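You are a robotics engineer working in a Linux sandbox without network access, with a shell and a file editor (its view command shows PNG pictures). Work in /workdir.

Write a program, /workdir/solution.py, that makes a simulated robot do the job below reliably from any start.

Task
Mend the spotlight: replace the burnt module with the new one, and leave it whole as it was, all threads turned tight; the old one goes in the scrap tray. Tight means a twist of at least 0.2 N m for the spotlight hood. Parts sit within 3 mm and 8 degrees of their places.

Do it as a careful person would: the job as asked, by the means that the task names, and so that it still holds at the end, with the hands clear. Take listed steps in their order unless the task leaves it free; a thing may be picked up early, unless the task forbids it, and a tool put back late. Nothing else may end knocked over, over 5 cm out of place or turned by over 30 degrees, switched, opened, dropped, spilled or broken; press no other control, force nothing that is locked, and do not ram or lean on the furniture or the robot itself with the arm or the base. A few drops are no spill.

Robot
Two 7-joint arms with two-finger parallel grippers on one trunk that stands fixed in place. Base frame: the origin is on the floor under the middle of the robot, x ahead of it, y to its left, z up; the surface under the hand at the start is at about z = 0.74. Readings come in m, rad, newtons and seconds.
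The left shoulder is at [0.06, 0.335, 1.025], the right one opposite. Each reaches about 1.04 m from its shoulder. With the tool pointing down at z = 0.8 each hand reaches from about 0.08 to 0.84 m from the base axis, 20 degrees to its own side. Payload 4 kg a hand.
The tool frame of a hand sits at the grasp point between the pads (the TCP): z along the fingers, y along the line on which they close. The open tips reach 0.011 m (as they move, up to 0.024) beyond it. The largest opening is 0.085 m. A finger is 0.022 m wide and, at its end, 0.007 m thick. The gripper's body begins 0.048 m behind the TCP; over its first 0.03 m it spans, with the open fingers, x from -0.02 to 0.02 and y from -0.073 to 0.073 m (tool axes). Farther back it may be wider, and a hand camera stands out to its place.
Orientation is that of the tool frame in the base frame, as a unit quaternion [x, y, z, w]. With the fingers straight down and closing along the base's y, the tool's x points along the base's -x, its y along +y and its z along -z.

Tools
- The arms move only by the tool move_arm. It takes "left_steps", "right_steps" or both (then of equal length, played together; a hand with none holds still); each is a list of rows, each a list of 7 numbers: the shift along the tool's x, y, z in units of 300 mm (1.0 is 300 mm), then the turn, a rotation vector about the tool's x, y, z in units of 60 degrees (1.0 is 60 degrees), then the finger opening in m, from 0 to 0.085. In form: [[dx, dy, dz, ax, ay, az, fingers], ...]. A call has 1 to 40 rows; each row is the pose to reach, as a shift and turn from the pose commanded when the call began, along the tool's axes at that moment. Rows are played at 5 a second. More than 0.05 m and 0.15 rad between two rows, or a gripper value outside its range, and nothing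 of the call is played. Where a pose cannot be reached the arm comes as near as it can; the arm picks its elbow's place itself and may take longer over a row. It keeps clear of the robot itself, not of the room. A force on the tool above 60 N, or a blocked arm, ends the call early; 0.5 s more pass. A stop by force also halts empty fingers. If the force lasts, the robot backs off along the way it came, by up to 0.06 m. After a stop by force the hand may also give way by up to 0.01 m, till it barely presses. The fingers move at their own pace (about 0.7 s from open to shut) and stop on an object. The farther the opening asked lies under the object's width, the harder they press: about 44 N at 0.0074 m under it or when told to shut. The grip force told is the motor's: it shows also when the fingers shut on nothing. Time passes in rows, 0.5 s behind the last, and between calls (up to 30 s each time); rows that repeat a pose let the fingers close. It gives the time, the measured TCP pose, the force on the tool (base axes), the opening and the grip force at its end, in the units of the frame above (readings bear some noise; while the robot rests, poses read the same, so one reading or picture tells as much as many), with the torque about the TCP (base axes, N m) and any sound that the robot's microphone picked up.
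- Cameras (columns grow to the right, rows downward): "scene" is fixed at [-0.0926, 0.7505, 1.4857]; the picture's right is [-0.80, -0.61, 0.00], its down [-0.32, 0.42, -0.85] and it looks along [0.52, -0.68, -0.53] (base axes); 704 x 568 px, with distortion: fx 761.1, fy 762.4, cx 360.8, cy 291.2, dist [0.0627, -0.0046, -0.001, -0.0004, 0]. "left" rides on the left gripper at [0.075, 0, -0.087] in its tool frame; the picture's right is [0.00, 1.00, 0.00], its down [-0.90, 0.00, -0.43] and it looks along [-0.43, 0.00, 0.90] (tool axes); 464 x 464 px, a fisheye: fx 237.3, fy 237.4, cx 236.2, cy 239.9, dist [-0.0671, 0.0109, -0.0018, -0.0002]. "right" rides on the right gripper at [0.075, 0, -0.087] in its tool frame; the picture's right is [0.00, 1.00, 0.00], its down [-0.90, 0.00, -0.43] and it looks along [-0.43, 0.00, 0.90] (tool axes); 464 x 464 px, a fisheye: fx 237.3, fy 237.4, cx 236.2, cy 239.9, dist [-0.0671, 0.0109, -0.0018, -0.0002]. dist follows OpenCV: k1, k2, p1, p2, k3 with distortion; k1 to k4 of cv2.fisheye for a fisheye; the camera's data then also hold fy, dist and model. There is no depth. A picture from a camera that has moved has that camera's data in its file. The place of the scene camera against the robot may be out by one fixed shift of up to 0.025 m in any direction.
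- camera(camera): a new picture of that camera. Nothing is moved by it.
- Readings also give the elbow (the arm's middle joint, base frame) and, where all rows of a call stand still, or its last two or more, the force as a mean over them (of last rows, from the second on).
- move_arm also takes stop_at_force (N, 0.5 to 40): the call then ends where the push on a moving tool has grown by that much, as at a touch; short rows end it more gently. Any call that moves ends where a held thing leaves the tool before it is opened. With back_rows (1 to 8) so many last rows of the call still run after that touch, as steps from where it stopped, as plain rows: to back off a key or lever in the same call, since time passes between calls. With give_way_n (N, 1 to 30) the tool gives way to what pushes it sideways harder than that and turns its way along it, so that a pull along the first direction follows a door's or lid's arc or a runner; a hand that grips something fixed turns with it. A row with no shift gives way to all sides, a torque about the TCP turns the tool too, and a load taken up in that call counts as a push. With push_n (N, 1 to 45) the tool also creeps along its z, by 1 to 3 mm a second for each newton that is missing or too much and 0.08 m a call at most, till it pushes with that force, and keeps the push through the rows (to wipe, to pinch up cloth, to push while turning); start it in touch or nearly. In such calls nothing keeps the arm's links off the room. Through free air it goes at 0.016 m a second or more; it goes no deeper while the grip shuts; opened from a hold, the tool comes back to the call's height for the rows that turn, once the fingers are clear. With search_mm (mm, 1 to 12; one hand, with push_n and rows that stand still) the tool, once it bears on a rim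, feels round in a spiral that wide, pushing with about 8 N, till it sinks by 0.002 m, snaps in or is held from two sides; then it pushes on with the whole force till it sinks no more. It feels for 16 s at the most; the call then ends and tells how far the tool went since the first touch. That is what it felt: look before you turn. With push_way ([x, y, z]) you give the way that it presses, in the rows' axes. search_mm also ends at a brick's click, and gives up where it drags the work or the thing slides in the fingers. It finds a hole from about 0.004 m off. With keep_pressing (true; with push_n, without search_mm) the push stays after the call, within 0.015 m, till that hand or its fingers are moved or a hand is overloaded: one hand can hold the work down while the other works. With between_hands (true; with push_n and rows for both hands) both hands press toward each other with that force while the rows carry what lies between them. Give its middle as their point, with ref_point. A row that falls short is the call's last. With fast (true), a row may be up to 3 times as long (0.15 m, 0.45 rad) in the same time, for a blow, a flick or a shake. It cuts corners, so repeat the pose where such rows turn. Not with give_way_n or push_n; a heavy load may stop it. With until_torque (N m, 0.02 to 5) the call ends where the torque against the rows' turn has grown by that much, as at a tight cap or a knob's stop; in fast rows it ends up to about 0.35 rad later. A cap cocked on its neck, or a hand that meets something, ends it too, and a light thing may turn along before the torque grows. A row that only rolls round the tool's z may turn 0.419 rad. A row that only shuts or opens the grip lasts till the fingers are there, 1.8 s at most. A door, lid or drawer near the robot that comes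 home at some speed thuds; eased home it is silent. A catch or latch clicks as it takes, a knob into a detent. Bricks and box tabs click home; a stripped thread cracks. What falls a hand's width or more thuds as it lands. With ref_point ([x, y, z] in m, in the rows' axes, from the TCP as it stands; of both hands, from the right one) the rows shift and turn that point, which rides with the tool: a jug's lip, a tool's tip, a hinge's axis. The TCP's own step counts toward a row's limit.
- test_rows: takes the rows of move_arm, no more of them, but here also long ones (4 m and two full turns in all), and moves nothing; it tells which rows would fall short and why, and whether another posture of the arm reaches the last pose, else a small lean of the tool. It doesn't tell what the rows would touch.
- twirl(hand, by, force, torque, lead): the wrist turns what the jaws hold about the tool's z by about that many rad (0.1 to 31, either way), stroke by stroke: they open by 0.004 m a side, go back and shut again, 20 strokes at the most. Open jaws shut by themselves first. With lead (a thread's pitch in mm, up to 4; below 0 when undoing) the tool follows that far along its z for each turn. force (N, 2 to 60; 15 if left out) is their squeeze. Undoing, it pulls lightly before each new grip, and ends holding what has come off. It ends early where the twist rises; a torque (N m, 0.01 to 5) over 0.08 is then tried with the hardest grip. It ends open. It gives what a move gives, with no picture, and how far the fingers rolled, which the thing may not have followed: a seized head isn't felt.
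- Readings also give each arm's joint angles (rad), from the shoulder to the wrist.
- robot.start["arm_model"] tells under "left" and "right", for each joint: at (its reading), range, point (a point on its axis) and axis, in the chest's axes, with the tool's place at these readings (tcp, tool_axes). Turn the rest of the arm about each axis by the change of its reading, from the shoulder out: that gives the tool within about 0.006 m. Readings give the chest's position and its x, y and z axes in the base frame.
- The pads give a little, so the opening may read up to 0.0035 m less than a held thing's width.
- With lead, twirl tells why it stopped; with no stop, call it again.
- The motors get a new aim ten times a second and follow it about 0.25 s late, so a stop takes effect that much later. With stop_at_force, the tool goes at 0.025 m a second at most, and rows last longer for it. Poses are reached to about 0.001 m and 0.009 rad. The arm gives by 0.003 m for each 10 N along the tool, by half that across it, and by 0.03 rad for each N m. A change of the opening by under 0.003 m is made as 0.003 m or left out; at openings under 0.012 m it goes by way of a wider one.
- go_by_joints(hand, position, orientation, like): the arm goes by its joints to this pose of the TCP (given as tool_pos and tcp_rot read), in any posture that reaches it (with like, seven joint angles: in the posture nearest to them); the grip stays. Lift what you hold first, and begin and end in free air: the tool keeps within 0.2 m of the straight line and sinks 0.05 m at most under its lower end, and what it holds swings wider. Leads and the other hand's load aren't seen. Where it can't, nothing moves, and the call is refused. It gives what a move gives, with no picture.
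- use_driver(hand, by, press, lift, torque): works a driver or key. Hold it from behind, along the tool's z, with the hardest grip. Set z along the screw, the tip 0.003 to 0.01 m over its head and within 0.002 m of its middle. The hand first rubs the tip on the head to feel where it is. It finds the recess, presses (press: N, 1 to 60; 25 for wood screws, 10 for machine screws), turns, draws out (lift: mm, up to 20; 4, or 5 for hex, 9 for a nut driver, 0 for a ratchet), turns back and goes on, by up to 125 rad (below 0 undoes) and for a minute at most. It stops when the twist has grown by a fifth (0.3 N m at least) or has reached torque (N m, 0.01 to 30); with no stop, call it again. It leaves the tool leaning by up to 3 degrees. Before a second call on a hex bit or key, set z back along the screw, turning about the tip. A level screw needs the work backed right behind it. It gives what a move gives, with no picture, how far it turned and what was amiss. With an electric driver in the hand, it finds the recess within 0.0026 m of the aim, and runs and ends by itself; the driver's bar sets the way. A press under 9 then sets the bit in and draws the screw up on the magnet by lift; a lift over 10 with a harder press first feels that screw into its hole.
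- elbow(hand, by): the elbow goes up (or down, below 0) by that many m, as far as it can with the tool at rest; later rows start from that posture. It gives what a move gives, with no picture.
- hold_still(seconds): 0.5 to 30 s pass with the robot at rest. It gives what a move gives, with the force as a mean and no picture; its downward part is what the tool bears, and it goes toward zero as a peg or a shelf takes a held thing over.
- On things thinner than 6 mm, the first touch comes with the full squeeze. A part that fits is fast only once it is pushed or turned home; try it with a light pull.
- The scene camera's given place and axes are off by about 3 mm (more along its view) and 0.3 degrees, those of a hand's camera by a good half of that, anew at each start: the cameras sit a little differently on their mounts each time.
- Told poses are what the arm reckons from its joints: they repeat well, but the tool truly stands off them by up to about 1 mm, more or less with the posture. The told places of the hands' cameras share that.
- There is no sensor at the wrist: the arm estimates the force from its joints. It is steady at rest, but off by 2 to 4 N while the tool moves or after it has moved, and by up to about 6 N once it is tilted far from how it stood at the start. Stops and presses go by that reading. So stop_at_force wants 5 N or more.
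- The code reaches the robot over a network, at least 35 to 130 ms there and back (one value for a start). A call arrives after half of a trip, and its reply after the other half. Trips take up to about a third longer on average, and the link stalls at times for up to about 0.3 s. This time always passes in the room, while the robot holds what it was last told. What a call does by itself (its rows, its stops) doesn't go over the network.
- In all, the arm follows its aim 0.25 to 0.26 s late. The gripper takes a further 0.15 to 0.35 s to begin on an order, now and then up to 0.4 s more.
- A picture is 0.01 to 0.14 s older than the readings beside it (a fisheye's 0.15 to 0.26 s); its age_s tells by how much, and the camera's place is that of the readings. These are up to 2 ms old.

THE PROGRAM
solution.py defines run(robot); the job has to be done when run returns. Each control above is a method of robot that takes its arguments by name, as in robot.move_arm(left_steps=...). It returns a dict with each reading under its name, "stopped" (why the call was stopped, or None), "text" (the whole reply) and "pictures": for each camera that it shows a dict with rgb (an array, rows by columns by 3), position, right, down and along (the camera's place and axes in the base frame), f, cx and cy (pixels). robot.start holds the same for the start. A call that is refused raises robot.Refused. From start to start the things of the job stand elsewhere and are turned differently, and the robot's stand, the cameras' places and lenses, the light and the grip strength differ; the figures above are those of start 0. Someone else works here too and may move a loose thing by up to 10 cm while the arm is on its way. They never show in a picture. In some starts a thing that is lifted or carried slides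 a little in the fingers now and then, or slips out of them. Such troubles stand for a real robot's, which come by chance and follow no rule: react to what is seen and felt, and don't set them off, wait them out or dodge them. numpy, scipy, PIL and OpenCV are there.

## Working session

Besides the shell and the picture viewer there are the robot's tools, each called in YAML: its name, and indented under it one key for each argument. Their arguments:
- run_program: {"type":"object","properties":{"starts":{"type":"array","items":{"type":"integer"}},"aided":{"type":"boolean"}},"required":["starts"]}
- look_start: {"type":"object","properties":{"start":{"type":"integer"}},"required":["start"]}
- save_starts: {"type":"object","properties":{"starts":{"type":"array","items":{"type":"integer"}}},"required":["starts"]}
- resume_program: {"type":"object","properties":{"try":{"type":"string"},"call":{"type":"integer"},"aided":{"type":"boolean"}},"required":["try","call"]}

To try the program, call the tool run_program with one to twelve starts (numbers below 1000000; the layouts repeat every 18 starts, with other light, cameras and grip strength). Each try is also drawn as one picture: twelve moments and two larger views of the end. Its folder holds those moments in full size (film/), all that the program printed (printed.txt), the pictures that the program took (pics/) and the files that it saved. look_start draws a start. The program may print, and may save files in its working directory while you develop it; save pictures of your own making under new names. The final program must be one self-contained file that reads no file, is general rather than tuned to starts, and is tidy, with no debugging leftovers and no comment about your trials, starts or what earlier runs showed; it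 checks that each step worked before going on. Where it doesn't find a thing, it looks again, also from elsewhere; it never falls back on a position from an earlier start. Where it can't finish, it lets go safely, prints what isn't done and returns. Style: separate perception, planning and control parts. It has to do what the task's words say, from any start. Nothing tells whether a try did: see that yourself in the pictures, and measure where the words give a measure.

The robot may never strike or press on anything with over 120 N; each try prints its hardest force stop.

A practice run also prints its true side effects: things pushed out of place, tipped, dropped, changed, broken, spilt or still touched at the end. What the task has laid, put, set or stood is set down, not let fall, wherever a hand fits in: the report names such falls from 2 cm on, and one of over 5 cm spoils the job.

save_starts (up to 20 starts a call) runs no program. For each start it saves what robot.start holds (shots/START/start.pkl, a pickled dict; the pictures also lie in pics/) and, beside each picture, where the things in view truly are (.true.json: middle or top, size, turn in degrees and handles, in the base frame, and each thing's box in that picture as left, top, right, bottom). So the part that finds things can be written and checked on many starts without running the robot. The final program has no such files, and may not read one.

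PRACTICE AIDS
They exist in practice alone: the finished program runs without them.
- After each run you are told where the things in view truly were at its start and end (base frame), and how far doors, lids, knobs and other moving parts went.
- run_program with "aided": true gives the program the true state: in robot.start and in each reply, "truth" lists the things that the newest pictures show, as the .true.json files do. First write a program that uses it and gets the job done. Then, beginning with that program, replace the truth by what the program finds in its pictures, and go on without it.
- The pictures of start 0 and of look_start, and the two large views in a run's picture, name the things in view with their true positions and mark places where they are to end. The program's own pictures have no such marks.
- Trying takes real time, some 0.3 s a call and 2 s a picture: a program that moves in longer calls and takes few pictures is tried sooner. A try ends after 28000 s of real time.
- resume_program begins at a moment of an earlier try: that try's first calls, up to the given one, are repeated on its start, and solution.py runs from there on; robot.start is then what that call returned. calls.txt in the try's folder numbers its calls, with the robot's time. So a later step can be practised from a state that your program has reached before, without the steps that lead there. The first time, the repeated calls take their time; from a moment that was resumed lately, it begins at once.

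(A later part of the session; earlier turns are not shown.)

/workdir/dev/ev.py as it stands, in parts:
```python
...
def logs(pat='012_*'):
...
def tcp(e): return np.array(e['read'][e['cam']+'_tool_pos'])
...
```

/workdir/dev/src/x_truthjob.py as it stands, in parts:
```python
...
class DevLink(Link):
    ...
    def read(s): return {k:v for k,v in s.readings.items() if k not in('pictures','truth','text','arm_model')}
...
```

```bash
cd /workdir && cat dev/src/c_planning.py
```

```text
# ======================================================================================================
# Planning
# ======================================================================================================

UPPER_ARM, FOREARM, WRIST_TO_TCP = 0.42, 0.314, 0.3095
CAMERA = np.array([0.075, 0.0, -0.087])    # in tool axes
FULL_STRETCH = 0.724    # shoulder to wrist, with the elbow still a little bent
EASY_STRETCH, LEAST_STRETCH = 0.70, 0.29
TRAVEL = 0.905          # TCP height at which an empty hand passes over everything
AMPLE = 0.025           # more clearance than this is no better
HEADROOM = 0.02         # kept under a carried part, which may slide in the fingers
HOLD_LEAN = rad(35)
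HOLD_OPENING = 0.056
TIP_LENGTH, FINGER_WIDTH = 0.022, 0.022    # how far gripping fingers reach beyond the TCP, and how wide they are
TIPPING_LEANS = rad(25), rad(-65)          # the leans at which the hand still keeps clear of the table
ROLLS = rad(10), rad(300)      # the wrist's range
STROKE = rad(170), rad(290)    # wrist rolls between which the camera keeps away from the holding hand


def finger_depth(lean):
    """How far leaning fingers reach below the TCP."""
    return TIP_LENGTH * np.cos(lean) + FINGER_WIDTH / 2 * abs(np.sin(lean))


@dataclass(frozen=True)
class Side:
    """Where an arm stands and what it reaches."""
    name: str
    sign: int

    @property
    def shoulder(self):
        return np.array([0.06, 0.335 * self.sign, 1.025])

    @property
    def rest(self):
        return self.pose(np.array([0.35, 0.46 * self.sign, 0.98]))

    def outward(self, point):
        return bearing(point - self.shoulder)

    def pose(self, point, roll=rad(20), lean=0.0):
        """The wrist's roll is counted from the arm's own direction."""
        return Pose(point, self.outward(point) + self.sign * roll, lean)

    def roll(self, pose):
        return self.sign * (pose.yaw - self.outward(pose.position))

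    def stretch(self, pose):
        return float(np.linalg.norm(pose.backed(WRIST_TO_TCP).position - self.shoulder))

    def reaches(self, pose, stretch=FULL_STRETCH):
        """Whether the arm gets to a pose while the other one rests."""
        return (LEAST_STRETCH <= self.stretch(pose) <= stretch
                and apart(pose.position, OTHER[self].rest.position) > 0.25)

    def vantage_points(self, place):
        """Points over or nearly over a place at which the upright hand can turn about."""
        points = at(place, TRAVEL) + around(0.15, 0.01)[:, None] * unit(self.outward(place))
        return [point for point in points if self.reaches(Pose(point, 0.0), EASY_STRETCH)]

    def posture(self, pose):
        """Rough joint angles of the elbow-up posture at a pose."""
        angles = [-self.sign * self.outward(pose.position), 0.5, -0.2, 1.4, 0.1, 1.3, 2.9 - self.roll(pose)]
        return [float(angle) for angle in angles]

    def spheres(self, pose, opening):
        """The hand and the forearm as spheres: rows of x, y, z, radius."""
        fingers = np.array([[0, opening / 2 + 0.006, 0.008, 0.013], [0, opening / 2 + 0.016, -0.025, 0.017],
                            [0, 0.053, -0.065, 0.023]])
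        hand = np.vstack([fingers, fingers * [1, -1, 1, 1], [0.078, 0, -0.095, 0.033], [-0.05, 0, -0.13, 0.022],
                          [0, 0, -0.10, 0.045], [0, 0, -0.17, 0.05], [0, 0, -0.24, 0.055], [0, 0, -WRIST_TO_TCP, 0.06]])
        hand[:, :3] = pose.position + hand[:, :3] @ pose.frame.T
        wrist = hand[-1, :3]
        stretch = np.linalg.norm(wrist - self.shoulder)
        along = (stretch ** 2 + UPPER_ARM ** 2 - FOREARM ** 2) / (2 * stretch)
        elbow = (self.shoulder + along / stretch * (wrist - self.shoulder)
                 + np.sqrt(max(0.0, UPPER_ARM ** 2 - along ** 2)) * UP)
        return np.vstack([hand, [[*point, 0.06] for point in np.linspace(wrist, elbow, 6)[1:]]])

    def grasp(self, part, foot, roll=rad(20), lean=0.0):
        """The pose at which the pads lie on a part's sides."""
        height = max(part.grip, finger_depth(lean))
        pose = self.pose(foot + height * UP, roll, lean)
        return pose.shifted(-min(height - part.height / 2, 0.02) * np.tan(lean) * unit(pose.yaw))

    def hold(self, lamp):
        """The pose at which the hand holds the near end of the driver box, leaning away from the lamp."""
        yaw = wrap(lamp.heading - self.sign * np.pi / 2)
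        return Pose(at(lamp.box - 0.045 * unit(yaw), 0.77), yaw, HOLD_LEAN)


LEFT, RIGHT = Side("left", 1), Side("right", -1)
OTHER = {LEFT: RIGHT, RIGHT: LEFT}


def block_posts(centre, angle, size, top, radius=0.012):
    """A rectangular block as upright posts: rows of x, y, top, radius."""
    steps = [np.linspace(-1, 1, int(edge / 0.015) + 1) * (edge / 2 - radius) for edge in size]
    return at(centre, top) @ np.eye(3, 4) + lattice(*steps, [radius]) @ np.array(
        [[*unit(angle), 0], [*unit(angle + np.pi / 2), 0], [0, 0, 0, 1]])


def box_posts(lamp):
    return block_posts(lamp.box, lamp.heading, (BOX_WIDTH, BOX_LENGTH), BOX_TOP)


def tray_posts(tray):
    return np.vstack([block_posts(tray.centre + sign * (across / 2 - 0.004) * unit(angle), angle, (0.008, along),
                                  TRAY_RIM, 0.004)
                      for angle, (across, along) in ((tray.angle, TRAY_SIZE), (tray.angle + np.pi / 2, TRAY_SIZE[::-1]))
                      for sign in (-1, 1)])


def line_of_sight(pose, part, foot):
    """Spheres that fill the room between the hand's camera and the top of a part."""
    return np.linspace([*(pose.position + pose.frame @ CAMERA), 0.0], [*(foot + part.height * UP), part.radius], 8)[2:6]


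def gaps_beside(spheres, posts):
    return np.linalg.norm(spheres[:, None, :2] - posts[None, :, :2], axis=2) - posts[None, :, 3]


@dataclass
class Bench:
    """What is known to stand on the table, and the plans that follow from it."""
    lamp: Lamp
    tray: Tray
    stack: list                  # the parts that make up the lamp, from the body upwards
    places: dict                 # part -> place of its foot, for the loose parts and the lamp's top part
    failed: list                 # pairs of a side and a pose that it did not get to
    bare: np.ndarray = ()        # points of the table on which things may be put
    border: np.ndarray = ()      # points at which something else stands on the table
    taken: np.ndarray = None     # spheres that the holding arm or the turning box takes up

    @property
    def loose(self):
        return [part for part in self.places if part not in self.stack]

    @property
    def missing(self):
        present = self.stack + self.loose
        present += [REFLECTOR, LENS] * (OPTICS in present)
        return [part for part in (OLD, NEW, REFLECTOR, LENS, HOOD) if part not in present]

    @property
    def next_part(self):
        options = {BODY: [NEW], NEW: [OPTICS, REFLECTOR], REFLECTOR: [LENS], OPTICS: [HOOD]}[self.stack[-1]]
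        return next(part for part in options if part in self.loose)

    @property
    def ceiling(self):
        """The height over which no loose part is met, wherever it may have been moved."""
        return max([TABLE] + [self.places[part][2] + part.height for part in self.loose])

    @property
    def safe_height(self):
        """The TCP height down to which open fingers meet nothing that may have been moved."""
        return max(self.ceiling, self.stack[-1].top if self.taken is None else TABLE) + 0.03

    @property
    def tray_side(self):
        return min((LEFT, RIGHT), key=lambda side: apart(side.shoulder, self.tray.centre))

    def note_top(self, top, foot):
        """Take note of the part that is seen on top of the lamp.  What was thought to lie over it is lost."""
        module = top if top in (OLD, NEW) else NEW if NEW in self.stack else OLD
        self.places = {part: self.places[part] for part in self.loose} | {top: foot}
        self.stack = {BODY: [], module: [BODY], HOOD: [BODY, module, OPTICS]}.get(top, [BODY, module]) + [top]

    def ground(self, point):
        return at(point, TRAY_FLOOR if self.tray.contains(point) else TABLE)

    def posts(self, without=()):
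        """The things on the table as upright posts: rows of x, y, top, radius."""
        posts = [[[*self.places[part][:2], self.places[part][2] + part.height, part.radius]]
                 for part in self.loose if part not in without]
        if BODY not in without:
            posts += [[[*self.lamp.axis[:2], self.stack[-1].top, BODY.radius]], box_posts(self.lamp)]
        return np.vstack(posts + [tray_posts(self.tray)])

    def clearance(self, spheres, without=()):
        """Least gap between the spheres and the things.  What stands at the border leans away from the table."""
        posts = self.posts(without)
        beside, above = gaps_beside(spheres, posts), spheres[:, None, 2] - posts[None, :, 2]
        gaps = [np.where(above > 0, np.hypot(np.maximum(beside, 0), above), beside).min(axis=1)]
        if len(self.border):
            beside = np.linalg.norm(spheres[:, None, :2] - self.border[None], axis=2).min(axis=1)
            gaps.append(beside + 0.35 * (spheres[:, 2] - TABLE))
        if self.taken is not None:
            gaps.append((np.linalg.norm(spheres[:, None, :3] - self.taken[None, :, :3], axis=2)
                         - self.taken[None, :, 3]).min(axis=1))
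        return float((np.min(gaps, axis=0) - spheres[:, 3]).min())

    def crowding(self, spheres, without=()):
        """The cost of too little clearance: 0 where it is ample, over 10 where there is none."""
        room = min(AMPLE, self.clearance(spheres, without))
        return 100 * (AMPLE - room) + 10 * (room < 0.002)

    def doubt(self, side, pose):
        """The cost of being like poses that have failed."""
        return 2.5 * sum(side is other_side and apart(pose.position, other.position) < 0.03
                         and abs(pose.yaw - other.yaw) < rad(25) for other_side, other in self.failed)

    def grasps(self, side, part, foot, upright=False):
        """All ways to take or to put a part whose foot is at a place, as pairs of cost and pose."""
        without = (part, BODY) if foot[2] > TRAY_RIM else (part,)
        options = []
        for lean in rad([0] if upright else [0, 8, 16, 24, 32]):
            for roll in np.linspace(*ROLLS, 30) if lean == 0 else rad([0, 10, 20, 30, 40, 160, 180, 200]):
                pose = side.grasp(part, foot, roll, lean)
                if side.reaches(pose.shifted(0.05 * UP)):
                    hidden = self.clearance(line_of_sight(pose, part, foot), without) < 0
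                    cost = self.crowding(side.spheres(pose, part.opening), without) + self.doubt(side, pose)
                    options.append((cost + 2 * lean + 3 * hidden, pose))
        return options

    def best_grasp(self, side, part, foot, present, upright=False):
        """The cheapest grasp from the hand's present pose and its cost, which is infinite where there is none."""
        options = [(cost + 0.1 * abs(pose.yaw - present.yaw), pose)
                   for cost, pose in self.grasps(side, part, foot, upright)]
        return min(options, key=lambda option: option[0], default=(np.inf, None))

    def keyed_grasp(self, side, holes, present):
        """The cheapest grasp of the new module from which the wrist can bring its holes over the pins."""
        options = []
        for cost, pose in self.grasps(side, NEW, self.places[NEW], upright=True):
            yaw = self.seating_yaw(side, pose.yaw + self.lamp.pins - holes)
            seating = Pose(at(self.lamp.axis, NEW.seat + NEW.grip), yaw)
            cost += self.crowding(side.spheres(seating, NEW.opening), (BODY,))
            options.append((cost + 0.1 * abs(pose.yaw - present.yaw) + 0.15 * abs(yaw - pose.yaw), pose))
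        return min(options, key=lambda option: option[0], default=(np.inf, None))

    def seating_yaw(self, side, yaw):
        """Of the yaws that differ by half turns, the one that keeps the camera farthest from the holding hand."""
        middle = side.pose(self.lamp.axis, ROLLS[1] - np.pi / 2).yaw
        return middle + wrap(yaw - middle, np.pi)

    def route(self, side, part, start, goal, floor):
        """Poses that carry a part from over `start` to over `goal`: straight, or round what is high."""
        across = unit(bearing(goal.position - start.position) + np.pi / 2)
        straight, *bent = (self.way(side, part, [start, start.towards(goal, 0.5).shifted(shift * across), goal], floor)
                           for shift in (0.0, -0.08, 0.08, -0.16, 0.16))
        free = [way for way in bent if all(
            side.reaches(pose, EASY_STRETCH) and self.clearance(side.spheres(pose, 2 * part.radius), (part,)) > 0.01
            for pose in way[len(way) // 4:-len(way) // 4])]
        return min([straight, *free], key=lambda way: sum((pose.position[2] - part.grip - TABLE) ** 2 for pose in way))

    def way(self, side, part, corners, floor):
        """Poses along straight lines between the corners, as low as the things on the way allow."""
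        line = corners[:1]
        for start, end in zip(corners, corners[1:]):
            count = 1 + int(max(apart(start.position, end.position) / 0.015, abs(end.yaw - start.yaw) / 0.1,
                                abs(end.lean - start.lean) / 0.07))
            line += [start.towards(end, (step + 1) / count) for step in range(count)]
        posts = np.vstack([self.posts((part,)), [0.0, 0.0, max(floor, self.ceiling), 10.0]])
        heights = []
        for pose in line:
            spheres = np.vstack([side.spheres(pose, 2 * part.radius),
                                 [*(pose.position + (part.radius - part.grip) * UP), part.radius]])
            rise = posts[None, :, 2] + HEADROOM - (spheres[:, 2] - spheres[:, 3])[:, None]
            heights.append(pose.position[2] + rise[gaps_beside(spheres, posts) < spheres[:, 3:] + 0.02].max())
        heights[0] = max(heights[0], line[0].position[2])
        steps = np.arange(len(line))
        return [pose.level(np.max(heights - 0.02 * np.abs(steps - step))) for step, pose in enumerate(line)]

    def leads_to_lamp(self, side, part, foot):
        """Whether the straight way from a place to the lamp leaves room for a hand."""
        return all(self.clearance(side.spheres(side.pose(point, np.mean(STROKE)), 0.04), (BODY, part)) > 0
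                   for point in np.linspace(at(foot, TRAVEL), at(self.lamp.axis, TRAVEL), 6))

    def is_handy(self, side, part, foot):
        """Whether a hand can take a part upright, at many rolls if it is keyed, and carry it to the lamp."""
        easy = sum(cost < 0.8 for cost, pose in self.grasps(side, part, foot, upright=True))
        return easy >= (12 if part is NEW else 3) and self.leads_to_lamp(side, part, foot)

    def is_in_the_way(self, part):
        return self.clearance(np.array([[*self.places[part], part.radius]]), (part, BODY)) < 0.012

    def has_room(self, place, radius=0.07):
        return self.clearance(np.array([[*at(place, TABLE), radius]])) > 0

    def rule_out(self, place):
        self.bare = self.bare[np.linalg.norm(self.bare - at(place, TABLE), axis=1) > 0.09]

    def parking(self, side, part, present, future, taker):
        """The pose at which a hand puts down the part that it holds: near by, and handy for the side that takes it
        again on the `future` bench."""
        def detour(place):
            return 10 * apart(place, present.position) + 3 * apart(place, self.lamp.axis) + 2 * place[0]

        fallback = None
        for place in sorted(self.bare, key=detour):
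            if not (self.has_room(place) and future.has_room(place)):
                continue
            options = [(cost + 0.3 * abs(pose.yaw - present.yaw), pose) for cost, pose in self.grasps(side, part, place)
                       if cost - 2 * pose.lean < 0.5 and abs(pose.lean - present.lean) < 0.01]
            if options:
                pose = min(options, key=lambda option: option[0])[1]
                if taker.reaches(Pose(at(place, 0.86), 0.0), EASY_STRETCH) and future.is_handy(taker, part, place):
                    return pose
                fallback = fallback or pose
        if fallback is None:
            raise Trouble(f"there is no room on the table for the {part.name}")
        return fallback

    def tipping_grasp(self, fallen):
        """The side and the pose at which a fallen part is taken, and the lean at which it is then put down a
        quarter turn nearer to upright.  The hand tips it by raising the camera."""
        flat, steep = fallen.tilt > rad(150), fallen.tilt > rad(110)
        options = []
        for side, lean in product((LEFT, RIGHT), (0.0, TIPPING_LEANS[0])):
            rise = max(0.012, self.ground(fallen.centre)[2] + finger_depth(lean) + 0.001 - fallen.centre[2])
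            top_at_camera = side.roll(Pose(fallen.centre, bearing(-fallen.axis)))
            for roll in np.linspace(*ROLLS, 30) if flat else (top_at_camera + np.array([0, np.pi])) % (2 * np.pi):
                pose = side.pose(fallen.centre, roll, lean).backed(rise / np.cos(lean))
                wrong_way = not flat and unit(pose.yaw) @ fallen.axis > 0
                if roll <= ROLLS[1] and side.reaches(pose) and side.reaches(pose.level(TRAVEL)):
                    cost = (self.crowding(side.spheres(pose, fallen.part.opening), (fallen.part,))
                            + self.doubt(side, pose) + 4 * wrong_way + 3 * (steep != (lean > 0))
                            + 0.2 * abs(roll - rad(60)) + 2 * abs(side.stretch(pose) - 0.45))
                    turn = rad(90) if flat or wrong_way else fallen.tilt - rad(90) * steep
                    options.append((cost, side, pose, max(TIPPING_LEANS[1], lean - turn)))
        cost, *plan = min(options, key=lambda option: option[0], default=[np.inf])
        if cost > 12:
            raise Trouble(f"the {fallen.part.name} has fallen where no hand can take it")
        return plan

    def tipping_place(self, side, lean):
        """A pose low over free table at which the hand can lean far over to its own side."""
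        for place in sorted(self.bare, key=lambda place: apart(place, [0.44, 0.2 * side.sign])):
            pose = side.pose(at(place, TABLE + 0.025), rad(100), lean)
            if self.has_room(place, 0.09) and self.clearance(side.spheres(pose, 0.085)) > AMPLE:
                return pose
        raise Trouble("there is no room on the table to tip a part over")

    def turning(self, heading, holder=None):
        """The bench with the lamp turned to a heading, and with the room taken that the turn and the hold need."""
        lamp = replace(self.lamp, heading=heading)
        taken = np.vstack([box_posts(replace(lamp, heading=between))
                           for between in np.linspace(self.lamp.heading, heading, 10)])
        taken[:, 2] = TABLE + 0.01
        if holder:
            taken = np.vstack([taken, holder.spheres(holder.hold(lamp), HOLD_OPENING)])
        return replace(self, lamp=lamp, taken=taken)

    def choose_roles(self):
        """The working side, and the heading to which the lamp is turned for the other side to hold it."""
        options = []
        for worker in (RIGHT, LEFT):
            holder = OTHER[worker]
            stretch = worker.stretch(Pose(at(self.lamp.axis, TRAVEL), 0.0))
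            for turn in rad(np.arange(-150, 151, 5)):
                hold = holder.hold(replace(self.lamp, heading=self.lamp.heading + turn))
                if not rad(-10) <= holder.roll(hold) <= rad(50):
                    continue
                turned = self.turning(self.lamp.heading + turn, holder)
                cost = (abs(turn) + 0.4 * (abs(turn) > 0.01) + 30 * max(0, stretch - 0.69)
                        + 100 * (stretch > FULL_STRETCH) + 100 * max(0, holder.stretch(hold.backed(0.07)) - EASY_STRETCH)
                        + replace(self, taken=None).crowding(turned.taken, (BODY, *self.loose))
                        + 0.9 * (turned.is_in_the_way(NEW) or not turned.is_handy(worker, NEW, self.places[NEW])))
                options.append((cost, worker, turned.lamp.heading))
        return min(options, key=lambda option: option[0])[1:]
```

```bash
cd /workdir && cat dev/src/d_control.py dev/src/x_dev.py dev/src/x_drop.py; cat runs/023_start32/printed.txt | head -40; ls runs/023_start32/pics | wc -l
```

```text
# ======================================================================================================
# Control
# ======================================================================================================

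PICTURE_AGE = 0.3    # seconds by which a picture may be older than the readings


class Link:
    """The robot, its newest readings and its two arms."""

    def __init__(self, robot):
        self.robot = robot
        self.readings = robot.start
        self.failed = []    # pairs of a side and a pose that it did not get to
        self.arms = {side: Arm(self, side) for side in (LEFT, RIGHT)}

    def call(self, control, **arguments):
        try:
            reply = getattr(self.robot, control)(**arguments)
        except self.robot.Refused as refusal:
            raise Trouble(f"{control} was refused: {refusal}") from refusal
        if "left_tool_pos" in reply:
            self.readings = reply
        return reply


class Arm:
    """One arm.  It keeps track of the commanded pose, from which the rows of a move are counted."""

    def __init__(self, link, side):
        self.link = link
        self.side = side
        self.opening = 0.085
        self.camera_offset = np.zeros(3)    # from the camera's told place to its true one, in tool axes
        self.calibrated = False
        self.part = None                    # what the fingers hold
        self.part_offset = None             # its foot in tool axes
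        self.aim = side.pose(self.position)
        self.adopt_measured_pose()

    def reading(self, name):
        return np.array(self.link.readings[f"{self.side.name}_{name}"])

    position = property(lambda self: self.reading("tool_pos"))
    frame = property(lambda self: Rotation.from_quat(self.reading("tcp_rot")).as_matrix())
    width = property(lambda self: float(self.reading("gripper_width")))
    twist = property(lambda self: float(self.reading("wrist_torque")[2]))
    foot = property(lambda self: self.position + self.frame @ self.part_offset)

    def note_part(self, part, foot):
        self.part, self.part_offset = part, self.frame.T @ (foot - self.position)

    def look(self):
        time.sleep(PICTURE_AGE)
        picture = self.link.call("camera", camera=self.side.name)["pictures"][self.side.name]
        return View(picture, self.frame, self.camera_offset)

    def look_at_part(self):
        """See how far the held part has slid.  Return the view."""
        view = self.look()
        self.note_part(self.part, find_slide(view, self.part, self.foot))
        return view

    def adopt_measured_pose(self):
        yaw = self.aim.yaw + wrap(bearing(self.frame[:, 1]) - np.pi / 2 - self.aim.yaw)
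        lean = float(np.arctan2(self.frame[:, 2] @ unit(yaw), -self.frame[2, 2]))
        self.aim = Pose(self.position, yaw, self.aim.lean if abs(lean - self.aim.lean) < 0.06 else lean)
        self.aim_frame = self.frame

    def is_at(self, pose, tolerance=0.004):
        askew = Rotation.from_matrix(self.frame @ pose.frame.T).magnitude()
        return np.linalg.norm(self.position - pose.position) < tolerance and askew < 0.06

    def holds(self, width):
        return abs(self.width - width) < 0.004

    def play(self, way, **options):
        """Play poses as the rows of one call.  Return why it was stopped, or None."""
        rows = [[*map(float, self.aim_frame.T @ (pose.position - self.aim.position) / 0.3),
                 *map(float, Rotation.from_matrix(self.aim_frame.T @ pose.frame).as_rotvec() / (np.pi / 3)),
                 float(self.opening)] for pose in way]
        stopped = self.link.call("move_arm", **{f"{self.side.name}_steps": rows}, **options)["stopped"]
        if not stopped:
            self.aim, self.aim_frame = way[-1], way[-1].frame
        elif "on the row's line" in stopped:
            line = way[-1].position - self.aim.position
            share = (self.position - self.aim.position) @ line / max(line @ line, 1e-12)
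            self.aim = self.aim.towards(way[-1], np.clip(share, 0, 1))
        else:
            for arm in self.link.arms.values():
                arm.adopt_measured_pose()
        if self.part and ("left the tool" in (stopped or "") or self.width < 2 * self.part.radius - 0.005):
            self.note_slip()
        return stopped

    def note_slip(self):
        """Feel what is left in the fingers: the lens may stay there when the reflector falls."""
        part, foot, self.part = self.part, self.foot, None
        self.set_fingers(part.squeeze)
        if self.holds(2 * part.radius):
            left = LENS if part is OPTICS else part
            self.note_part(left, foot + (left.seat - part.seat) * UP)
        raise Trouble(f"the {part.name} slipped in the fingers")

    def move(self, *poses, opening=None, step=0.04, turn=None, pause=True, **options):
        """Set the fingers, then go through the poses on straight lines, with a pause at each or at the last only.
        Return why it was stopped, or None."""
        last = self.aim
        way = [last] * (opening not in (None, self.opening) or not np.allclose(self.aim_frame, last.frame, atol=0.01))
        if opening is not None:
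            self.opening = opening
        for pose in poses:
            distance = np.linalg.norm(pose.position - last.position)
            only_rolls = distance < 1e-6 and pose.lean == last.lean == 0 and np.allclose(self.aim_frame[2, :2], 0)
            angle = np.hypot(pose.yaw - last.yaw, pose.lean - last.lean)
            count = max(1, int(np.ceil(max(distance / step, angle / (turn or (0.4 if only_rolls else 0.135))))))
            way += [last.towards(pose, (k + 1) / count) for k in range(count)] + [pose] * (pause or pose is poses[-1])
            last = pose
        while way:
            count = min(40, next((k for k, pose in enumerate(way) if abs(pose.yaw - self.aim.yaw) > 2.9), len(way)))
            stopped = self.play(way[:count], **options)
            if stopped:
                return stopped
            way = way[count:]
        return None

    def go(self, *poses, roughly=False, **options):
        """Move through free air and make sure that the hand arrived, if only roughly."""
        for attempt in range(2):
            stopped = self.move(*poses, **options)
            if stopped:
                raise self.failure(poses[-1], f"the {self.side.name} arm was {stopped}")
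            if self.is_at(poses[-1]):
                return
            self.adopt_measured_pose()
            if roughly and np.linalg.norm(self.position - poses[-1].position) < 0.02:
                return
            poses = poses[-1:]
        raise self.failure(poses[-1], f"the {self.side.name} hand did not get to {np.round(poses[-1].position, 3)}")

    def failure(self, pose, message):
        """Note a pose that is better not tried again."""
        self.link.failed.append((self.side, pose))
        return Trouble(message)

    def travel(self, goal, **options):
        """Rise, go across and come down on the goal."""
        height = TRAVEL if apart(self.aim.position, goal.position) > 0.03 else goal.position[2]
        start = self.aim.level(max(height, self.aim.position[2]))
        over = goal.level(max(height, goal.position[2]))
        way = [start] if start.position[2] > self.aim.position[2] + 0.002 else []
        spare = over.yaw - start.yaw
        spare -= np.clip(spare, *(np.array([-1, 1]) * (0.3 + 3.3 * apart(start.position, over.position))))
        if spare and start.lean == 0:
            way += [(way or [self.aim])[0].turned(spare)]
        way += [over] + ([goal] if over.position[2] > goal.position[2] else [])
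        self.go(*way, **options)

    def settle(self, foot, yaw):
        """Bring the foot of the held part to a place, and take out what the joints' friction leaves over."""
        pose = Pose(foot, yaw)
        self.go(pose.shifted(-pose.frame @ self.part_offset), step=0.01)
        for attempt in range(3):
            if apart(foot, self.foot) > 0.0004:
                self.move(self.aim.shifted(at(foot - self.foot, 0.0)))

    def feel(self, distance, force=7):
        """Go slowly up or (below 0) down by a distance.  Return whether something stopped the hand."""
        return self.move(self.aim.shifted(distance * UP), step=0.003, stop_at_force=force) is not None

    def set_fingers(self, opening):
        self.opening = opening
        self.play([self.aim] * 2)

    def release(self, opening, height):
        """Open the fingers and rise to a height."""
        self.part = None
        self.go(self.aim.level(max(height, self.aim.position[2])), opening=opening, step=0.02)

    def take_posture(self, pose):
        """Go to a pose with the elbow up and the wrist in the middle of its range."""
        self.link.call("go_by_joints", hand=self.side.name, position=[float(x) for x in pose.position],
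                       orientation=[float(x) for x in Rotation.from_matrix(pose.frame).as_quat()],
                       like=self.side.posture(pose))
        self.aim, self.aim_frame = pose, pose.frame
        if not self.is_at(pose):
            self.adopt_measured_pose()
            raise Trouble(f"the {self.side.name} arm did not get into its posture")

    def withdraw(self):
        """Go out of the other arm's way and put the arm's joints in order."""
        if not self.is_at(self.side.rest):
            self.travel(self.side.rest, opening=0.085)
            self.take_posture(self.side.rest)


import pickle, traceback, functools, sys
np.set_printoptions(suppress=True, precision=4, linewidth=200)
class Dev:
    known={}; seen={}; log=[]; calls=[]; n=0; link=None; out=None; depth=0; job=None
NAME={HOOD:'spotlight hood',OPTICS:'reflector',REFLECTOR:'reflector',LENS:'spotlight lens',OLD:'burnt module',NEW:'module'}
def say(*a):
    print('%4.0f #%-3d'%(Dev.link.readings['time'] if Dev.link else 0,Dev.n),'  '*Dev.depth,*a,file=Dev.out,flush=True)
def tfoot(part):
    T=Dev.known
    try:
        if part is BODY: b=T['spotlight body']; return at(np.array(b['centre'])-0.0335*unit(rad(b['yaw']+90)),TABLE)
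        if part is OPTICS: t=T['spotlight lens']; return at(t['centre'],t['foot_top_z'][1]-0.031)
        t=T[NAME[part]]; return at(t['centre'],t['foot_top_z'][0])
    except KeyError: return np.full(3,np.nan)
def err(foot,part): return np.round(1000*(foot-tfoot(part)),1)
_call=Link.call
def call(s,control,**kw):
    Dev.link=s
    try: rep=_call(s,control,**kw)
    except Trouble as t: say('REFUSED',t); raise
    Dev.n+=1
    Dev.seen={t['name']:t for t in rep.get('truth',[]) if 'centre' in t}; Dev.known.update(Dev.seen)
    read={k:v for k,v in s.readings.items() if k not in('pictures','truth','text','arm_model')}
    ex=[l for l in rep['text'].split('\n') if not l.startswith(('left','right','chest','time','taken','stopped: stopped in row','stopped in row'))]
    if ex: say('!!',ex)
    if rep['stopped'] and 'as much as was asked' not in rep['stopped']: say('STOP',rep['stopped'])
    tag='/'.join(f.name for f in traceback.extract_stack() if f.name not in('call','wrapped','look','run','_run','<module>','attempt') and f.filename==traceback.extract_stack()[-1].filename)
    Dev.calls.append(dict(n=Dev.n,control=control,read=read,truth=Dev.seen,stopped=rep['stopped'],tag=tag))
    if control=='camera' and kw['camera']!='scene':
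        arm=s.arms[LEFT if kw['camera']=='left' else RIGHT]
        Dev.log.append(dict(n=Dev.n,tag=tag,cam=kw['camera'],read=read,truth=Dev.seen,known=dict(Dev.known),off=arm.camera_offset))
    return rep
Link.call=call
def short(x):
    return x.name if isinstance(x,(Part,Side)) else x.side.name if isinstance(x,Arm) else '%s y%.0f l%.0f'%(np.round(x.position,3),np.degrees(x.yaw),np.degrees(x.lean)) if isinstance(x,Pose) else '' if isinstance(x,(Bench,list)) else (x.part.name,x.centre,x.axis) if isinstance(x,Fallen) else x
def trace(cls,name,after=None,enter=True):
    f=getattr(cls,name)
    def wrapped(s,*a,**k):
        if enter: say(name,*map(short,a))
        Dev.depth+=1
        try: r=f(s,*a,**k)
        except Trouble as t: say('TROUBLE in',name,t); raise
        finally: Dev.depth-=1
        if after: say(' ->',name,*after(s,r,*a))
        return r
    setattr(cls,name,wrapped)
def a_inspect(s,r,*a):
    b=s.bench; top=b.stack[-1]; T=Dev.known
    return top.name,r,'dz %.1f'%(1000*(b.places[top][2]-top.seat)),'err',err(b.places[top],top),'off axis',np.round(1000*(b.places[top]-b.lamp.axis)[:2],1),'axis',b.lamp.axis[:2],'hd %.1f'%np.degrees(b.lamp.heading),T.get('spotlight body',{}).get('yaw',np.nan)+90
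def a_part(s,r,*a):
    t=Dev.known.get(NAME[s.part],{}); x=()
    if s.part is NEW: x=('holes err %.1f'%np.degrees(wrap(find_holes(r,s.foot)-rad(t.get('yaw',np.nan)),np.pi)),)
    return (s.part.name,'foot',s.foot,'err',err(s.foot,s.part),'in hand',np.round(1000*s.part_offset,1),'tilt',t.get('tilt'),*x)
for n in 'stand_up tip find_loose_parts make_ready turn_lamp hold_lamp release_lamp take_out unscrew put_in pick_up carry set_down shift seat screw_on scrap let_go'.split(): trace(Job,n)
trace(Job,'find_things',lambda s,r:(s.worker.side.name,np.degrees([s.bench.lamp.heading,s.working_heading]),err(s.bench.lamp.axis,BODY),err(s.bench.places[NEW],NEW)))
trace(Job,'inspect',a_inspect,False)
trace(Job,'calibrate_camera',lambda s,r,*a:(s.worker.calibrated,1000*s.worker.camera_offset),False)
trace(Job,'sight',lambda s,r,arm,part:(part.name,'moved %.1f'%(1000*r[1]),s.bench.places[part],'err',err(s.bench.places[part],part)),False)
trace(Job,'tighten',lambda s,r,slack:(r,slack,[round(c['read'][s.worker.side.name+'_wrist_torque'][2]-slack,2) for c in Dev.calls[-30:] if 'tighten' in c['tag']],[c['truth']['spotlight hood']['yaw']-c['truth']['spotlight body']['yaw'] for c in Dev.calls[-30:] if 'tighten' in c['tag'] and 'spotlight hood' in c['truth'] and 'spotlight body' in c['truth']]))
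trace(Arm,'look_at_part',a_part,False)
def a_ex(s,r,place,parts,*a):
    if r is None: return (place,None,[p.name[:4] for p in parts])
    t=Dev.seen.get(NAME[r.part],{}); return (r.part.name,r.centre,'tilt %.0f'%np.degrees(r.tilt),'true',t.get('centre'),t.get('tilt'))
trace(Job,'examine',a_ex,False)
_run=run
def run(robot):
    Dev.out=open('dev.txt','w')
    try: _run(robot)
    except Exception: traceback.print_exc(file=Dev.out); print('CRASH',traceback.format_exc()[-400:])
    finally:
        say('end',[(n,t['centre'],t['yaw'],t['tilt']) for n,t in Dev.known.items()])
        pickle.dump(Dev.log,open('log.pkl','wb')); pickle.dump(Dev.calls,open('calls.pkl','wb'))

ATTEMPTS=10
class Drop: rng=None; n=0; MAX=2; P=0.3; DS=[0.0,0.008,0.016,0.022,0.028,0.034,0.04,0.1]
_carry=Job.carry
def carry(s,arm,goal,floor=TABLE):
    if Drop.rng is None: Drop.rng=np.random.default_rng(int(abs(arm.link.robot.start['left_tool_pos'][0])*1e5))
    r=Drop.rng
    if Drop.n<Drop.MAX and r.random()<Drop.P*(0.5 if arm.part is OLD else 1):
        d=r.choice([0.0,0.006,0.012,0.1,0.13] if arm.part in (OPTICS,LENS) else Drop.DS); way=s.bench.route(arm.side,arm.part,arm.aim,goal,floor)
        fine=[(i,a.towards(b,t)) for i,(a,b) in enumerate(zip(way,way[1:])) for t in np.linspace(0,1,8)]
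        i,p=min(fine,key=lambda x:abs(apart(x[1].position,s.bench.lamp.axis)-d))
        arm.go(way[0],step=0.01); arm.go(*way[1:i+1],p,pause=False)
        Drop.n+=1; say('DROP',arm.part.name,'d %.3f'%apart(p.position,s.bench.lamp.axis),'foot',arm.foot)
        arm.link.call('move_arm',**{arm.side.name+'_steps':[[0,0,0,0,0,0,2*arm.part.radius+0.012]]*4})
        arm.link.call('move_arm',**{arm.side.name+'_steps':[[0,0,-0.04/0.3,0,0,0,2*arm.part.radius+0.012]]*2}); arm.aim=arm.aim.backed(0.04)
        arm.set_fingers(arm.opening)
        say('NOT NOTICED')
    return _carry(s,arm,goal,floor)
Job.carry=carry

class Fib: rng=None; done=set()
def fib(name,p,action):
    f=getattr(Job,name)
    def wrapped(s,*a,**k):
        if Fib.rng is None: Fib.rng=np.random.default_rng(int(abs(s.link.robot.start['left_tool_pos'][1])*1e5))
        if name not in Fib.done and Fib.rng.random()<p:
            Fib.done.add(name); d=Fib.rng.uniform(0.05,0.1)*unit(Fib.rng.uniform(0,6.28)); say('DROP-FIB',name,d); action(s,d,*a)
        return f(s,*a,**k)
    setattr(Job,name,wrapped)
def f_lamp(s,d,*a): s.bench.lamp=replace(s.bench.lamp,axis=s.bench.lamp.axis+d)
def f_tray(s,d,*a): s.bench.tray=replace(s.bench.tray,centre=s.bench.tray.centre+d)
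def f_part(s,d,arm,part,*a): s.bench.places[part]=s.bench.places[part]+d
fib('make_ready',0.3,f_lamp); fib('hold_lamp',0.3,f_lamp); fib('turn_lamp',0.3,f_lamp); fib('carry_to_tray',0.6,f_tray); fib('pick_up',0.2,f_part)
Interrupted: the new module slipped in the fingers.
Interrupted: no longer in the lamp: reflector.
Interrupted: not found: reflector.
Interrupted: not found: reflector.
Interrupted: not found: reflector.
Interrupted: not found: reflector.
Interrupted: not found: reflector.
Interrupted: not found: reflector.
Interrupted: not found: reflector.
Interrupted: not found: reflector.
Not done: replace the module; close the lamp and tighten its hood; put the burnt module in the tray.
592
```

```bash
cd /workdir && cut -c1-230 runs/023_start32/dev.txt | head -70; cat dev/ev.py; cat dev/show.py
```

```text
   0 #0    find_things
   4 #4     -> find_things left [-67. -67.] [-0.9 -1.8  0. ] [-1. -1.  0.]
   4 #4    make_ready
   4 #4      shift new module 
  12 #6        DROP-FIB pick_up [-0.0949 -0.0196  0.    ]
  12 #6        pick_up right new module
  16 #10          -> sight new module moved 94.5 [ 0.7172 -0.1486  0.74  ] err [-3.8  0.4  0. ]
  18 #12          -> sight new module moved 1.2 [ 0.7184 -0.1486  0.74  ] err [-2.6  0.4  0. ]
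  30 #16          -> sight new module moved 0.6 [ 0.7184 -0.148   0.74  ] err [-2.6  1.   0. ]
  40 #21       DROP new module d 0.125 foot [ 0.6339 -0.025   0.7603]
  47 #25       TROUBLE in shift the new module slipped in the fingers
  47 #25     TROUBLE in make_ready the new module slipped in the fingers
  47 #25   let_go
  56 #28   find_things
  62 #32    -> find_things left [-66.75 -66.75] [-0.9 -1.8  0. ] [-2. -2.  0.]
  62 #32   make_ready
  78 #40        -> calibrate_camera True [ 1.4317  1.0782 -2.1965]
  78 #40      -> inspect hood True dz 0.0 err [0.2 0.5 0. ] off axis [0. 0.] axis [ 0.5132 -0.0435] hd -67.2 -67.0
  78 #40     hold_lamp
 100 #51    -> inspect hood True dz 0.4 err [-0.1 -0.6  0.4] off axis [0. 0.] axis [ 0.5129 -0.0436] hd -67.2 -67.0
 100 #51   take_out hood
 110 #54     unscrew 0.00039999999999995595
 191 #83     carry left [0.425 0.005 0.78 ] y-22 l0 0.74
 205 #87     set_down left
 208 #89        -> look_at_part hood foot [0.4251 0.0059 0.7401] err [ 0.1 -0.1  0.1] in hand [-0.1 -0.  41.4] tilt 0
 220 #96    -> inspect lens True dz 0.2 err [-0.5  0.4 -0.8] off axis [-0.5  1. ] axis [ 0.5129 -0.0436] hd -67.0 -67.0
 220 #96   let_go
 229 #99     release_lamp
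 247 #108   -> inspect lens True dz 0.2 err [-0.7  0.4  0.2] off axis [0. 0.] axis [ 0.5123 -0.0426] hd -67.2 -67.0
 247 #108  find_loose_parts
 290 #131     -> examine new module [ 0.6355 -0.028   0.749 ] tilt 0 true [0.636, -0.028, 0.747] 0
 301 #137     -> examine hood [0.4245 0.0055 0.769 ] tilt 0 true [0.425, 0.006, 0.767] 0
 312 #143     -> examine [0.708 0.138 0.74 ] None ['refl']
 322 #149     -> examine [ 0.5569 -0.0483  0.74  ] None ['refl']
 331 #155     -> examine [ 0.5395 -0.0068  0.74  ] None ['refl']
 340 #161     -> examine [ 0.4949 -0.0011  0.74  ] None ['refl']
 348 #167     -> examine [ 0.4676 -0.0369  0.74  ] None ['refl']
 357 #173     -> examine [ 0.485  -0.0784  0.74  ] None ['refl']
 357 #173    stand_up ('new module', array([ 0.6355, -0.028 ,  0.749 ]), array([0., 0., 1.]))
 357 #173    stand_up ('hood', array([0.4245, 0.0055, 0.769 ]), array([0., 0., 1.]))
 366 #175    TROUBLE in find_loose_parts not found: reflector
 366 #175  let_go
 376 #181   -> inspect lens True dz 0.2 err [-0.7  0.2  0.2] off axis [0. 0.] axis [ 0.5123 -0.0428] hd -67.0 -67.0
 376 #181  find_loose_parts
 418 #204     -> examine new module [ 0.6355 -0.028   0.749 ] tilt 0 true [0.636, -0.028, 0.747] 0
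 429 #210     -> examine hood [0.425 0.006 0.769] tilt 0 true [0.425, 0.006, 0.767] 0
 440 #216     -> examine [0.705 0.132 0.74 ] None ['refl']
 449 #222     -> examine [0.708 0.195 0.74 ] None ['refl']
 459 #228     -> examine [ 0.557  -0.0482  0.74  ] None ['refl']
 468 #234     -> examine [ 0.5394 -0.0068  0.74  ] None ['refl']
 476 #240     -> examine [ 0.4948 -0.0013  0.74  ] None ['refl']
 485 #246     -> examine [ 0.4677 -0.0373  0.74  ] None ['refl']
 494 #252     -> examine [ 0.4853 -0.0787  0.74  ] None ['refl']
 494 #252    stand_up ('new module', array([ 0.6355, -0.028 ,  0.749 ]), array([0., 0., 1.]))
 494 #252    stand_up ('hood', array([0.425, 0.006, 0.769]), array([0., 0., 1.]))
 503 #255    TROUBLE in find_loose_parts not found: reflector
 503 #255  let_go
 513 #261   -> inspect lens True dz 0.2 err [-0.7  0.2  0.2] off axis [0. 0.] axis [ 0.5123 -0.0428] hd -67.2 -67.0
 513 #261  find_loose_parts
 554 #284     -> examine new module [ 0.6355 -0.028   0.749 ] tilt 0 true [0.636, -0.028, 0.747] 0
 564 #290     -> examine hood [0.4245 0.006  0.7695] tilt 0 true [0.425, 0.006, 0.767] 0
 575 #296     -> examine [0.708 0.162 0.74 ] None ['refl']
 586 #302     -> examine [ 0.557  -0.0484  0.74  ] None ['refl']
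 594 #308     -> examine [ 0.5396 -0.0069  0.74  ] None ['refl']
 603 #314     -> examine [ 0.4949 -0.0013  0.74  ] None ['refl']
 612 #320     -> examine [ 0.4677 -0.0371  0.74  ] None ['refl']
 620 #326     -> examine [ 0.4851 -0.0786  0.74  ] None ['refl']
 620 #326    stand_up ('new module', array([ 0.6355, -0.028 ,  0.749 ]), array([0., 0., 1.]))
 620 #326    stand_up ('hood', array([0.4245, 0.006 , 0.7695]), array([0., 0., 1.]))
 629 #328    TROUBLE in find_loose_parts not found: reflector
import pickle,glob,time,sys,collections,json,os
for f in 'a_common b_perception c_planning d_control e_job'.split(): exec(open(f'/workdir/dev/src/{f}.py').read())
np.set_printoptions(suppress=True,precision=3,linewidth=200)
from PIL import Image
def logs(pat='012_*'):
    for r in sorted(glob.glob('/workdir/runs/'+pat)):
        try: L=pickle.load(open(r+'/log.pkl','rb'))
        except FileNotFoundError: continue
        F=sorted((x[:-4] for x in glob.glob(r+'/pics/*.png') if not os.path.basename(x).startswith('000') and 'scene' not in x),key=lambda x:int(os.path.basename(x).split('_')[0]))
        for i,e in enumerate(L):
            if 'pic' not in e:
                f=F[i]; assert f.endswith(e['cam']); e['file']=f; e['pic']=json.load(open(f+'.json')); e['pic']['rgb']=np.array(Image.open(f+'.png').convert('RGB'))
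        yield r.split('/')[-1],L
def frame(e): return Rotation.from_quat(e['read'][e['cam']+'_tcp_rot']).as_matrix()
def tcp(e): return np.array(e['read'][e['cam']+'_tool_pos'])
def tlamp(T):
    b=T['spotlight body']; d=rad(b['yaw']+90); return Lamp(at(np.array(b['centre'])-0.0335*unit(d),TABLE),d)
Z=np.zeros(3)
def V(e,off=None): return View(e['pic'],frame(e),e.get('off',Z) if off is None else off)
def calib(L):
    es=[e for e in L if e['tag']=='calib']
    return (es[0]['cam'],*calibrate([V(e) for e in es],tlamp(es[0]['known']).axis+[0.002,-0.001,0]))
NAME={HOOD:'spotlight hood',OPTICS:'reflector',REFLECTOR:'reflector',LENS:'spotlight lens',OLD:'burnt module',NEW:'module'}
def tfoot(T,part):
    if part is OPTICS: t=T['spotlight lens']; return at(t['centre'],t['foot_top_z'][1]-0.031)
    t=T[NAME[part]]; return at(t['centre'],t['foot_top_z'][0])
# usage: show.py out cols scale crop run:n,n,n ...
import sys,glob,os,pickle
from PIL import Image,ImageDraw
out,cols,scale,crop=sys.argv[1],int(sys.argv[2]),float(sys.argv[3]),eval(sys.argv[4])
ims=[]
for a in sys.argv[5:]:
    run,ns=a.split(':'); r='/workdir/runs/'+run
    L=pickle.load(open(r+'/log.pkl','rb'))
    F=sorted((x for x in glob.glob(r+'/pics/*.png') if not os.path.basename(x).startswith('000') and 'scene' not in x),key=lambda x:int(os.path.basename(x).split('_')[0]))
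    for n in ns.split(','):
        if '-' in n: lo,hi=map(int,n.split('-'))
        else: lo=hi=int(n)
        for e,f in zip(L,F):
            if lo<=e['n']<=hi:
                m=Image.open(f).convert('RGB')
                if crop: m=m.crop(crop)
                m=m.resize((int(m.width*scale),int(m.height*scale)),Image.LANCZOS)
                ImageDraw.Draw(m).text((3,3),f"{run} #{e['n']} {e['cam'][0]} {'/'.join(e['tag'].split('/')[-2:])}",fill=(255,255,0)); ims.append(m)
w,h=ims[0].size; W=Image.new('RGB',(w*min(cols,len(ims)),h*((len(ims)+cols-1)//cols)))
for i,m in enumerate(ims): W.paste(m,(w*(i%cols),h*(i//cols)))
W.save(out)
```

```bash
cd /workdir && python3 dev/show.py dev/a.png 3 1.2 None 023_start32:90-96 && mkdir -p dev/keep/023_start32 && cp -r runs/023_start32/{pics,log.pkl,calls.pkl,dev.txt} dev/keep/023_start32/ ; python3 - <<'E'
exec(open('/workdir/dev/ev.py').read())
for r,L in logs('023_start32'):
    for e in L:
        if 90<=e['n']<=96: print(e['n'],e['tag'],tcp(e),{k:(t['centre'],t['foot_top_z']) for k,t in e['truth'].items() if k in('spotlight lens','reflector','burnt module')})
E
```

```text
92 mend/inspect/circle [ 0.513 -0.043  0.905] {'reflector': ([0.513, -0.043, 0.83], [0.819, 0.841]), 'spotlight lens': ([0.513, -0.043, 0.844], [0.838, 0.85])}
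94 mend/inspect/circle [ 0.513 -0.043  0.906] {'reflector': ([0.513, -0.043, 0.83], [0.819, 0.841]), 'spotlight lens': ([0.513, -0.043, 0.844], [0.837, 0.85])}
96 mend/inspect/circle [ 0.512 -0.043  0.905] {'reflector': ([0.513, -0.043, 0.83], [0.819, 0.841]), 'spotlight lens': ([0.513, -0.043, 0.844], [0.838, 0.85])}
```

View /workdir/dev/a.png

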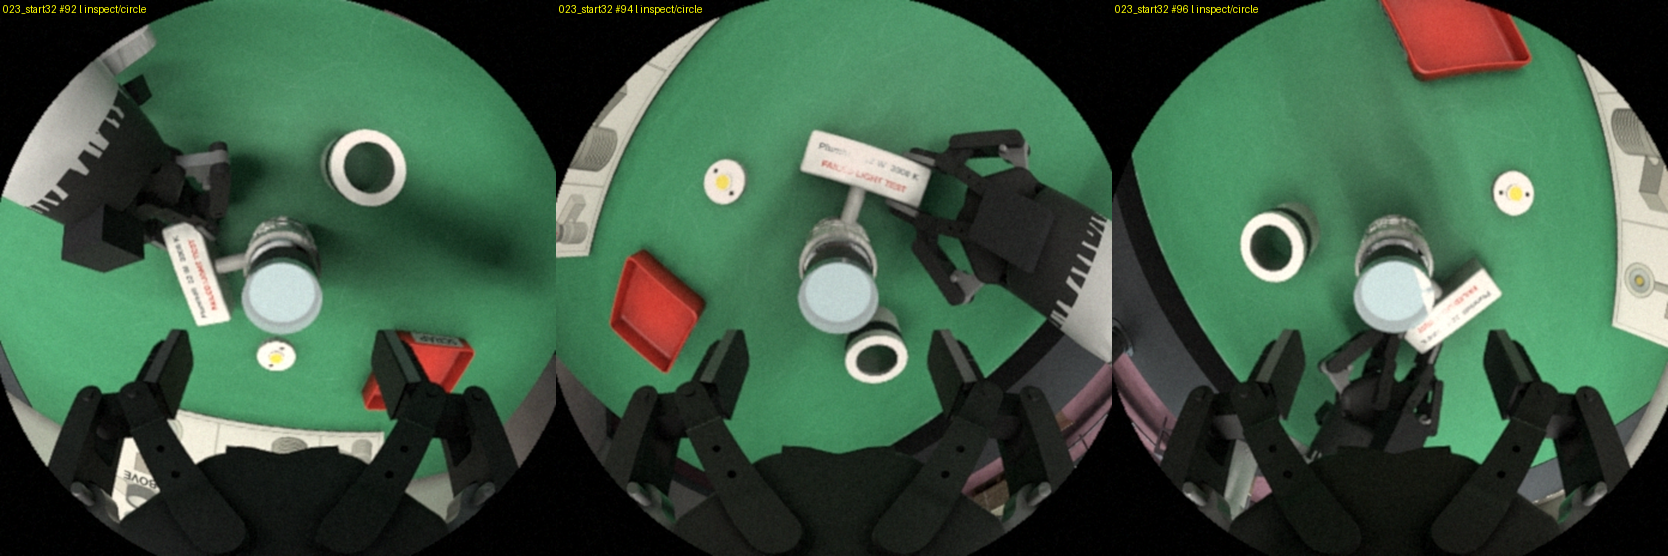

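```bash
cd /workdir && ls dev/keep/*; for r in runs/0{18,19,20,21,22,23}_*; do echo $r $(ls $r/pics 2>/dev/null| wc -l); done | column -c 200; grep -l "inspect lens " runs/*/dev.txt; grep -h "inspect lens [TF]" runs/0{18,19,20}*/dev.txt | cut -c1-150 | head
```

```text
dev/keep/017_start4:
calls.pkl
calls.txt
dev.txt
film
film.png
log.pkl
pics
printed.txt
solution.py

dev/keep/018_start14:
calls.pkl
dev.txt
log.pkl
pics

dev/keep/019_start3:
calls.pkl
dev.txt
log.pkl
pics

dev/keep/023_start32:
calls.pkl
dev.txt
log.pkl
pics
runs/013_start0/dev.txt
runs/013_start11/dev.txt
runs/013_start6/dev.txt
runs/014_start1/dev.txt
runs/014_start10/dev.txt
runs/014_start13/dev.txt
runs/014_start14/dev.txt
runs/014_start17/dev.txt
runs/014_start2/dev.txt
runs/014_start3/dev.txt
runs/014_start4/dev.txt
runs/014_start5/dev.txt
runs/014_start7/dev.txt
runs/014_start8/dev.txt
runs/014_start9/dev.txt
runs/018_start14/dev.txt
runs/018_start3/dev.txt
runs/018_start5/dev.txt
runs/018_start8/dev.txt
runs/019_start1/dev.txt
runs/019_start14/dev.txt
runs/019_start3/dev.txt
runs/019_start8/dev.txt
runs/020_start1/dev.txt
runs/020_start10/dev.txt
runs/020_start3/dev.txt
runs/020_start7/dev.txt
runs/020_start8/dev.txt
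runs/021_start18/dev.txt
runs/021_start20/dev.txt
runs/021_start22/dev.txt
runs/021_start24/dev.txt
runs/021_start27/dev.txt
runs/021_start29/dev.txt
runs/021_start30/dev.txt
runs/021_start33/dev.txt
runs/021_start34/dev.txt
runs/021_start35/dev.txt
runs/023_start13/dev.txt
runs/023_start19/dev.txt
runs/023_start21/dev.txt
runs/023_start23/dev.txt
runs/023_start25/dev.txt
runs/023_start28/dev.txt
runs/023_start32/dev.txt
runs/023_start8/dev.txtbash: column: command not found
```

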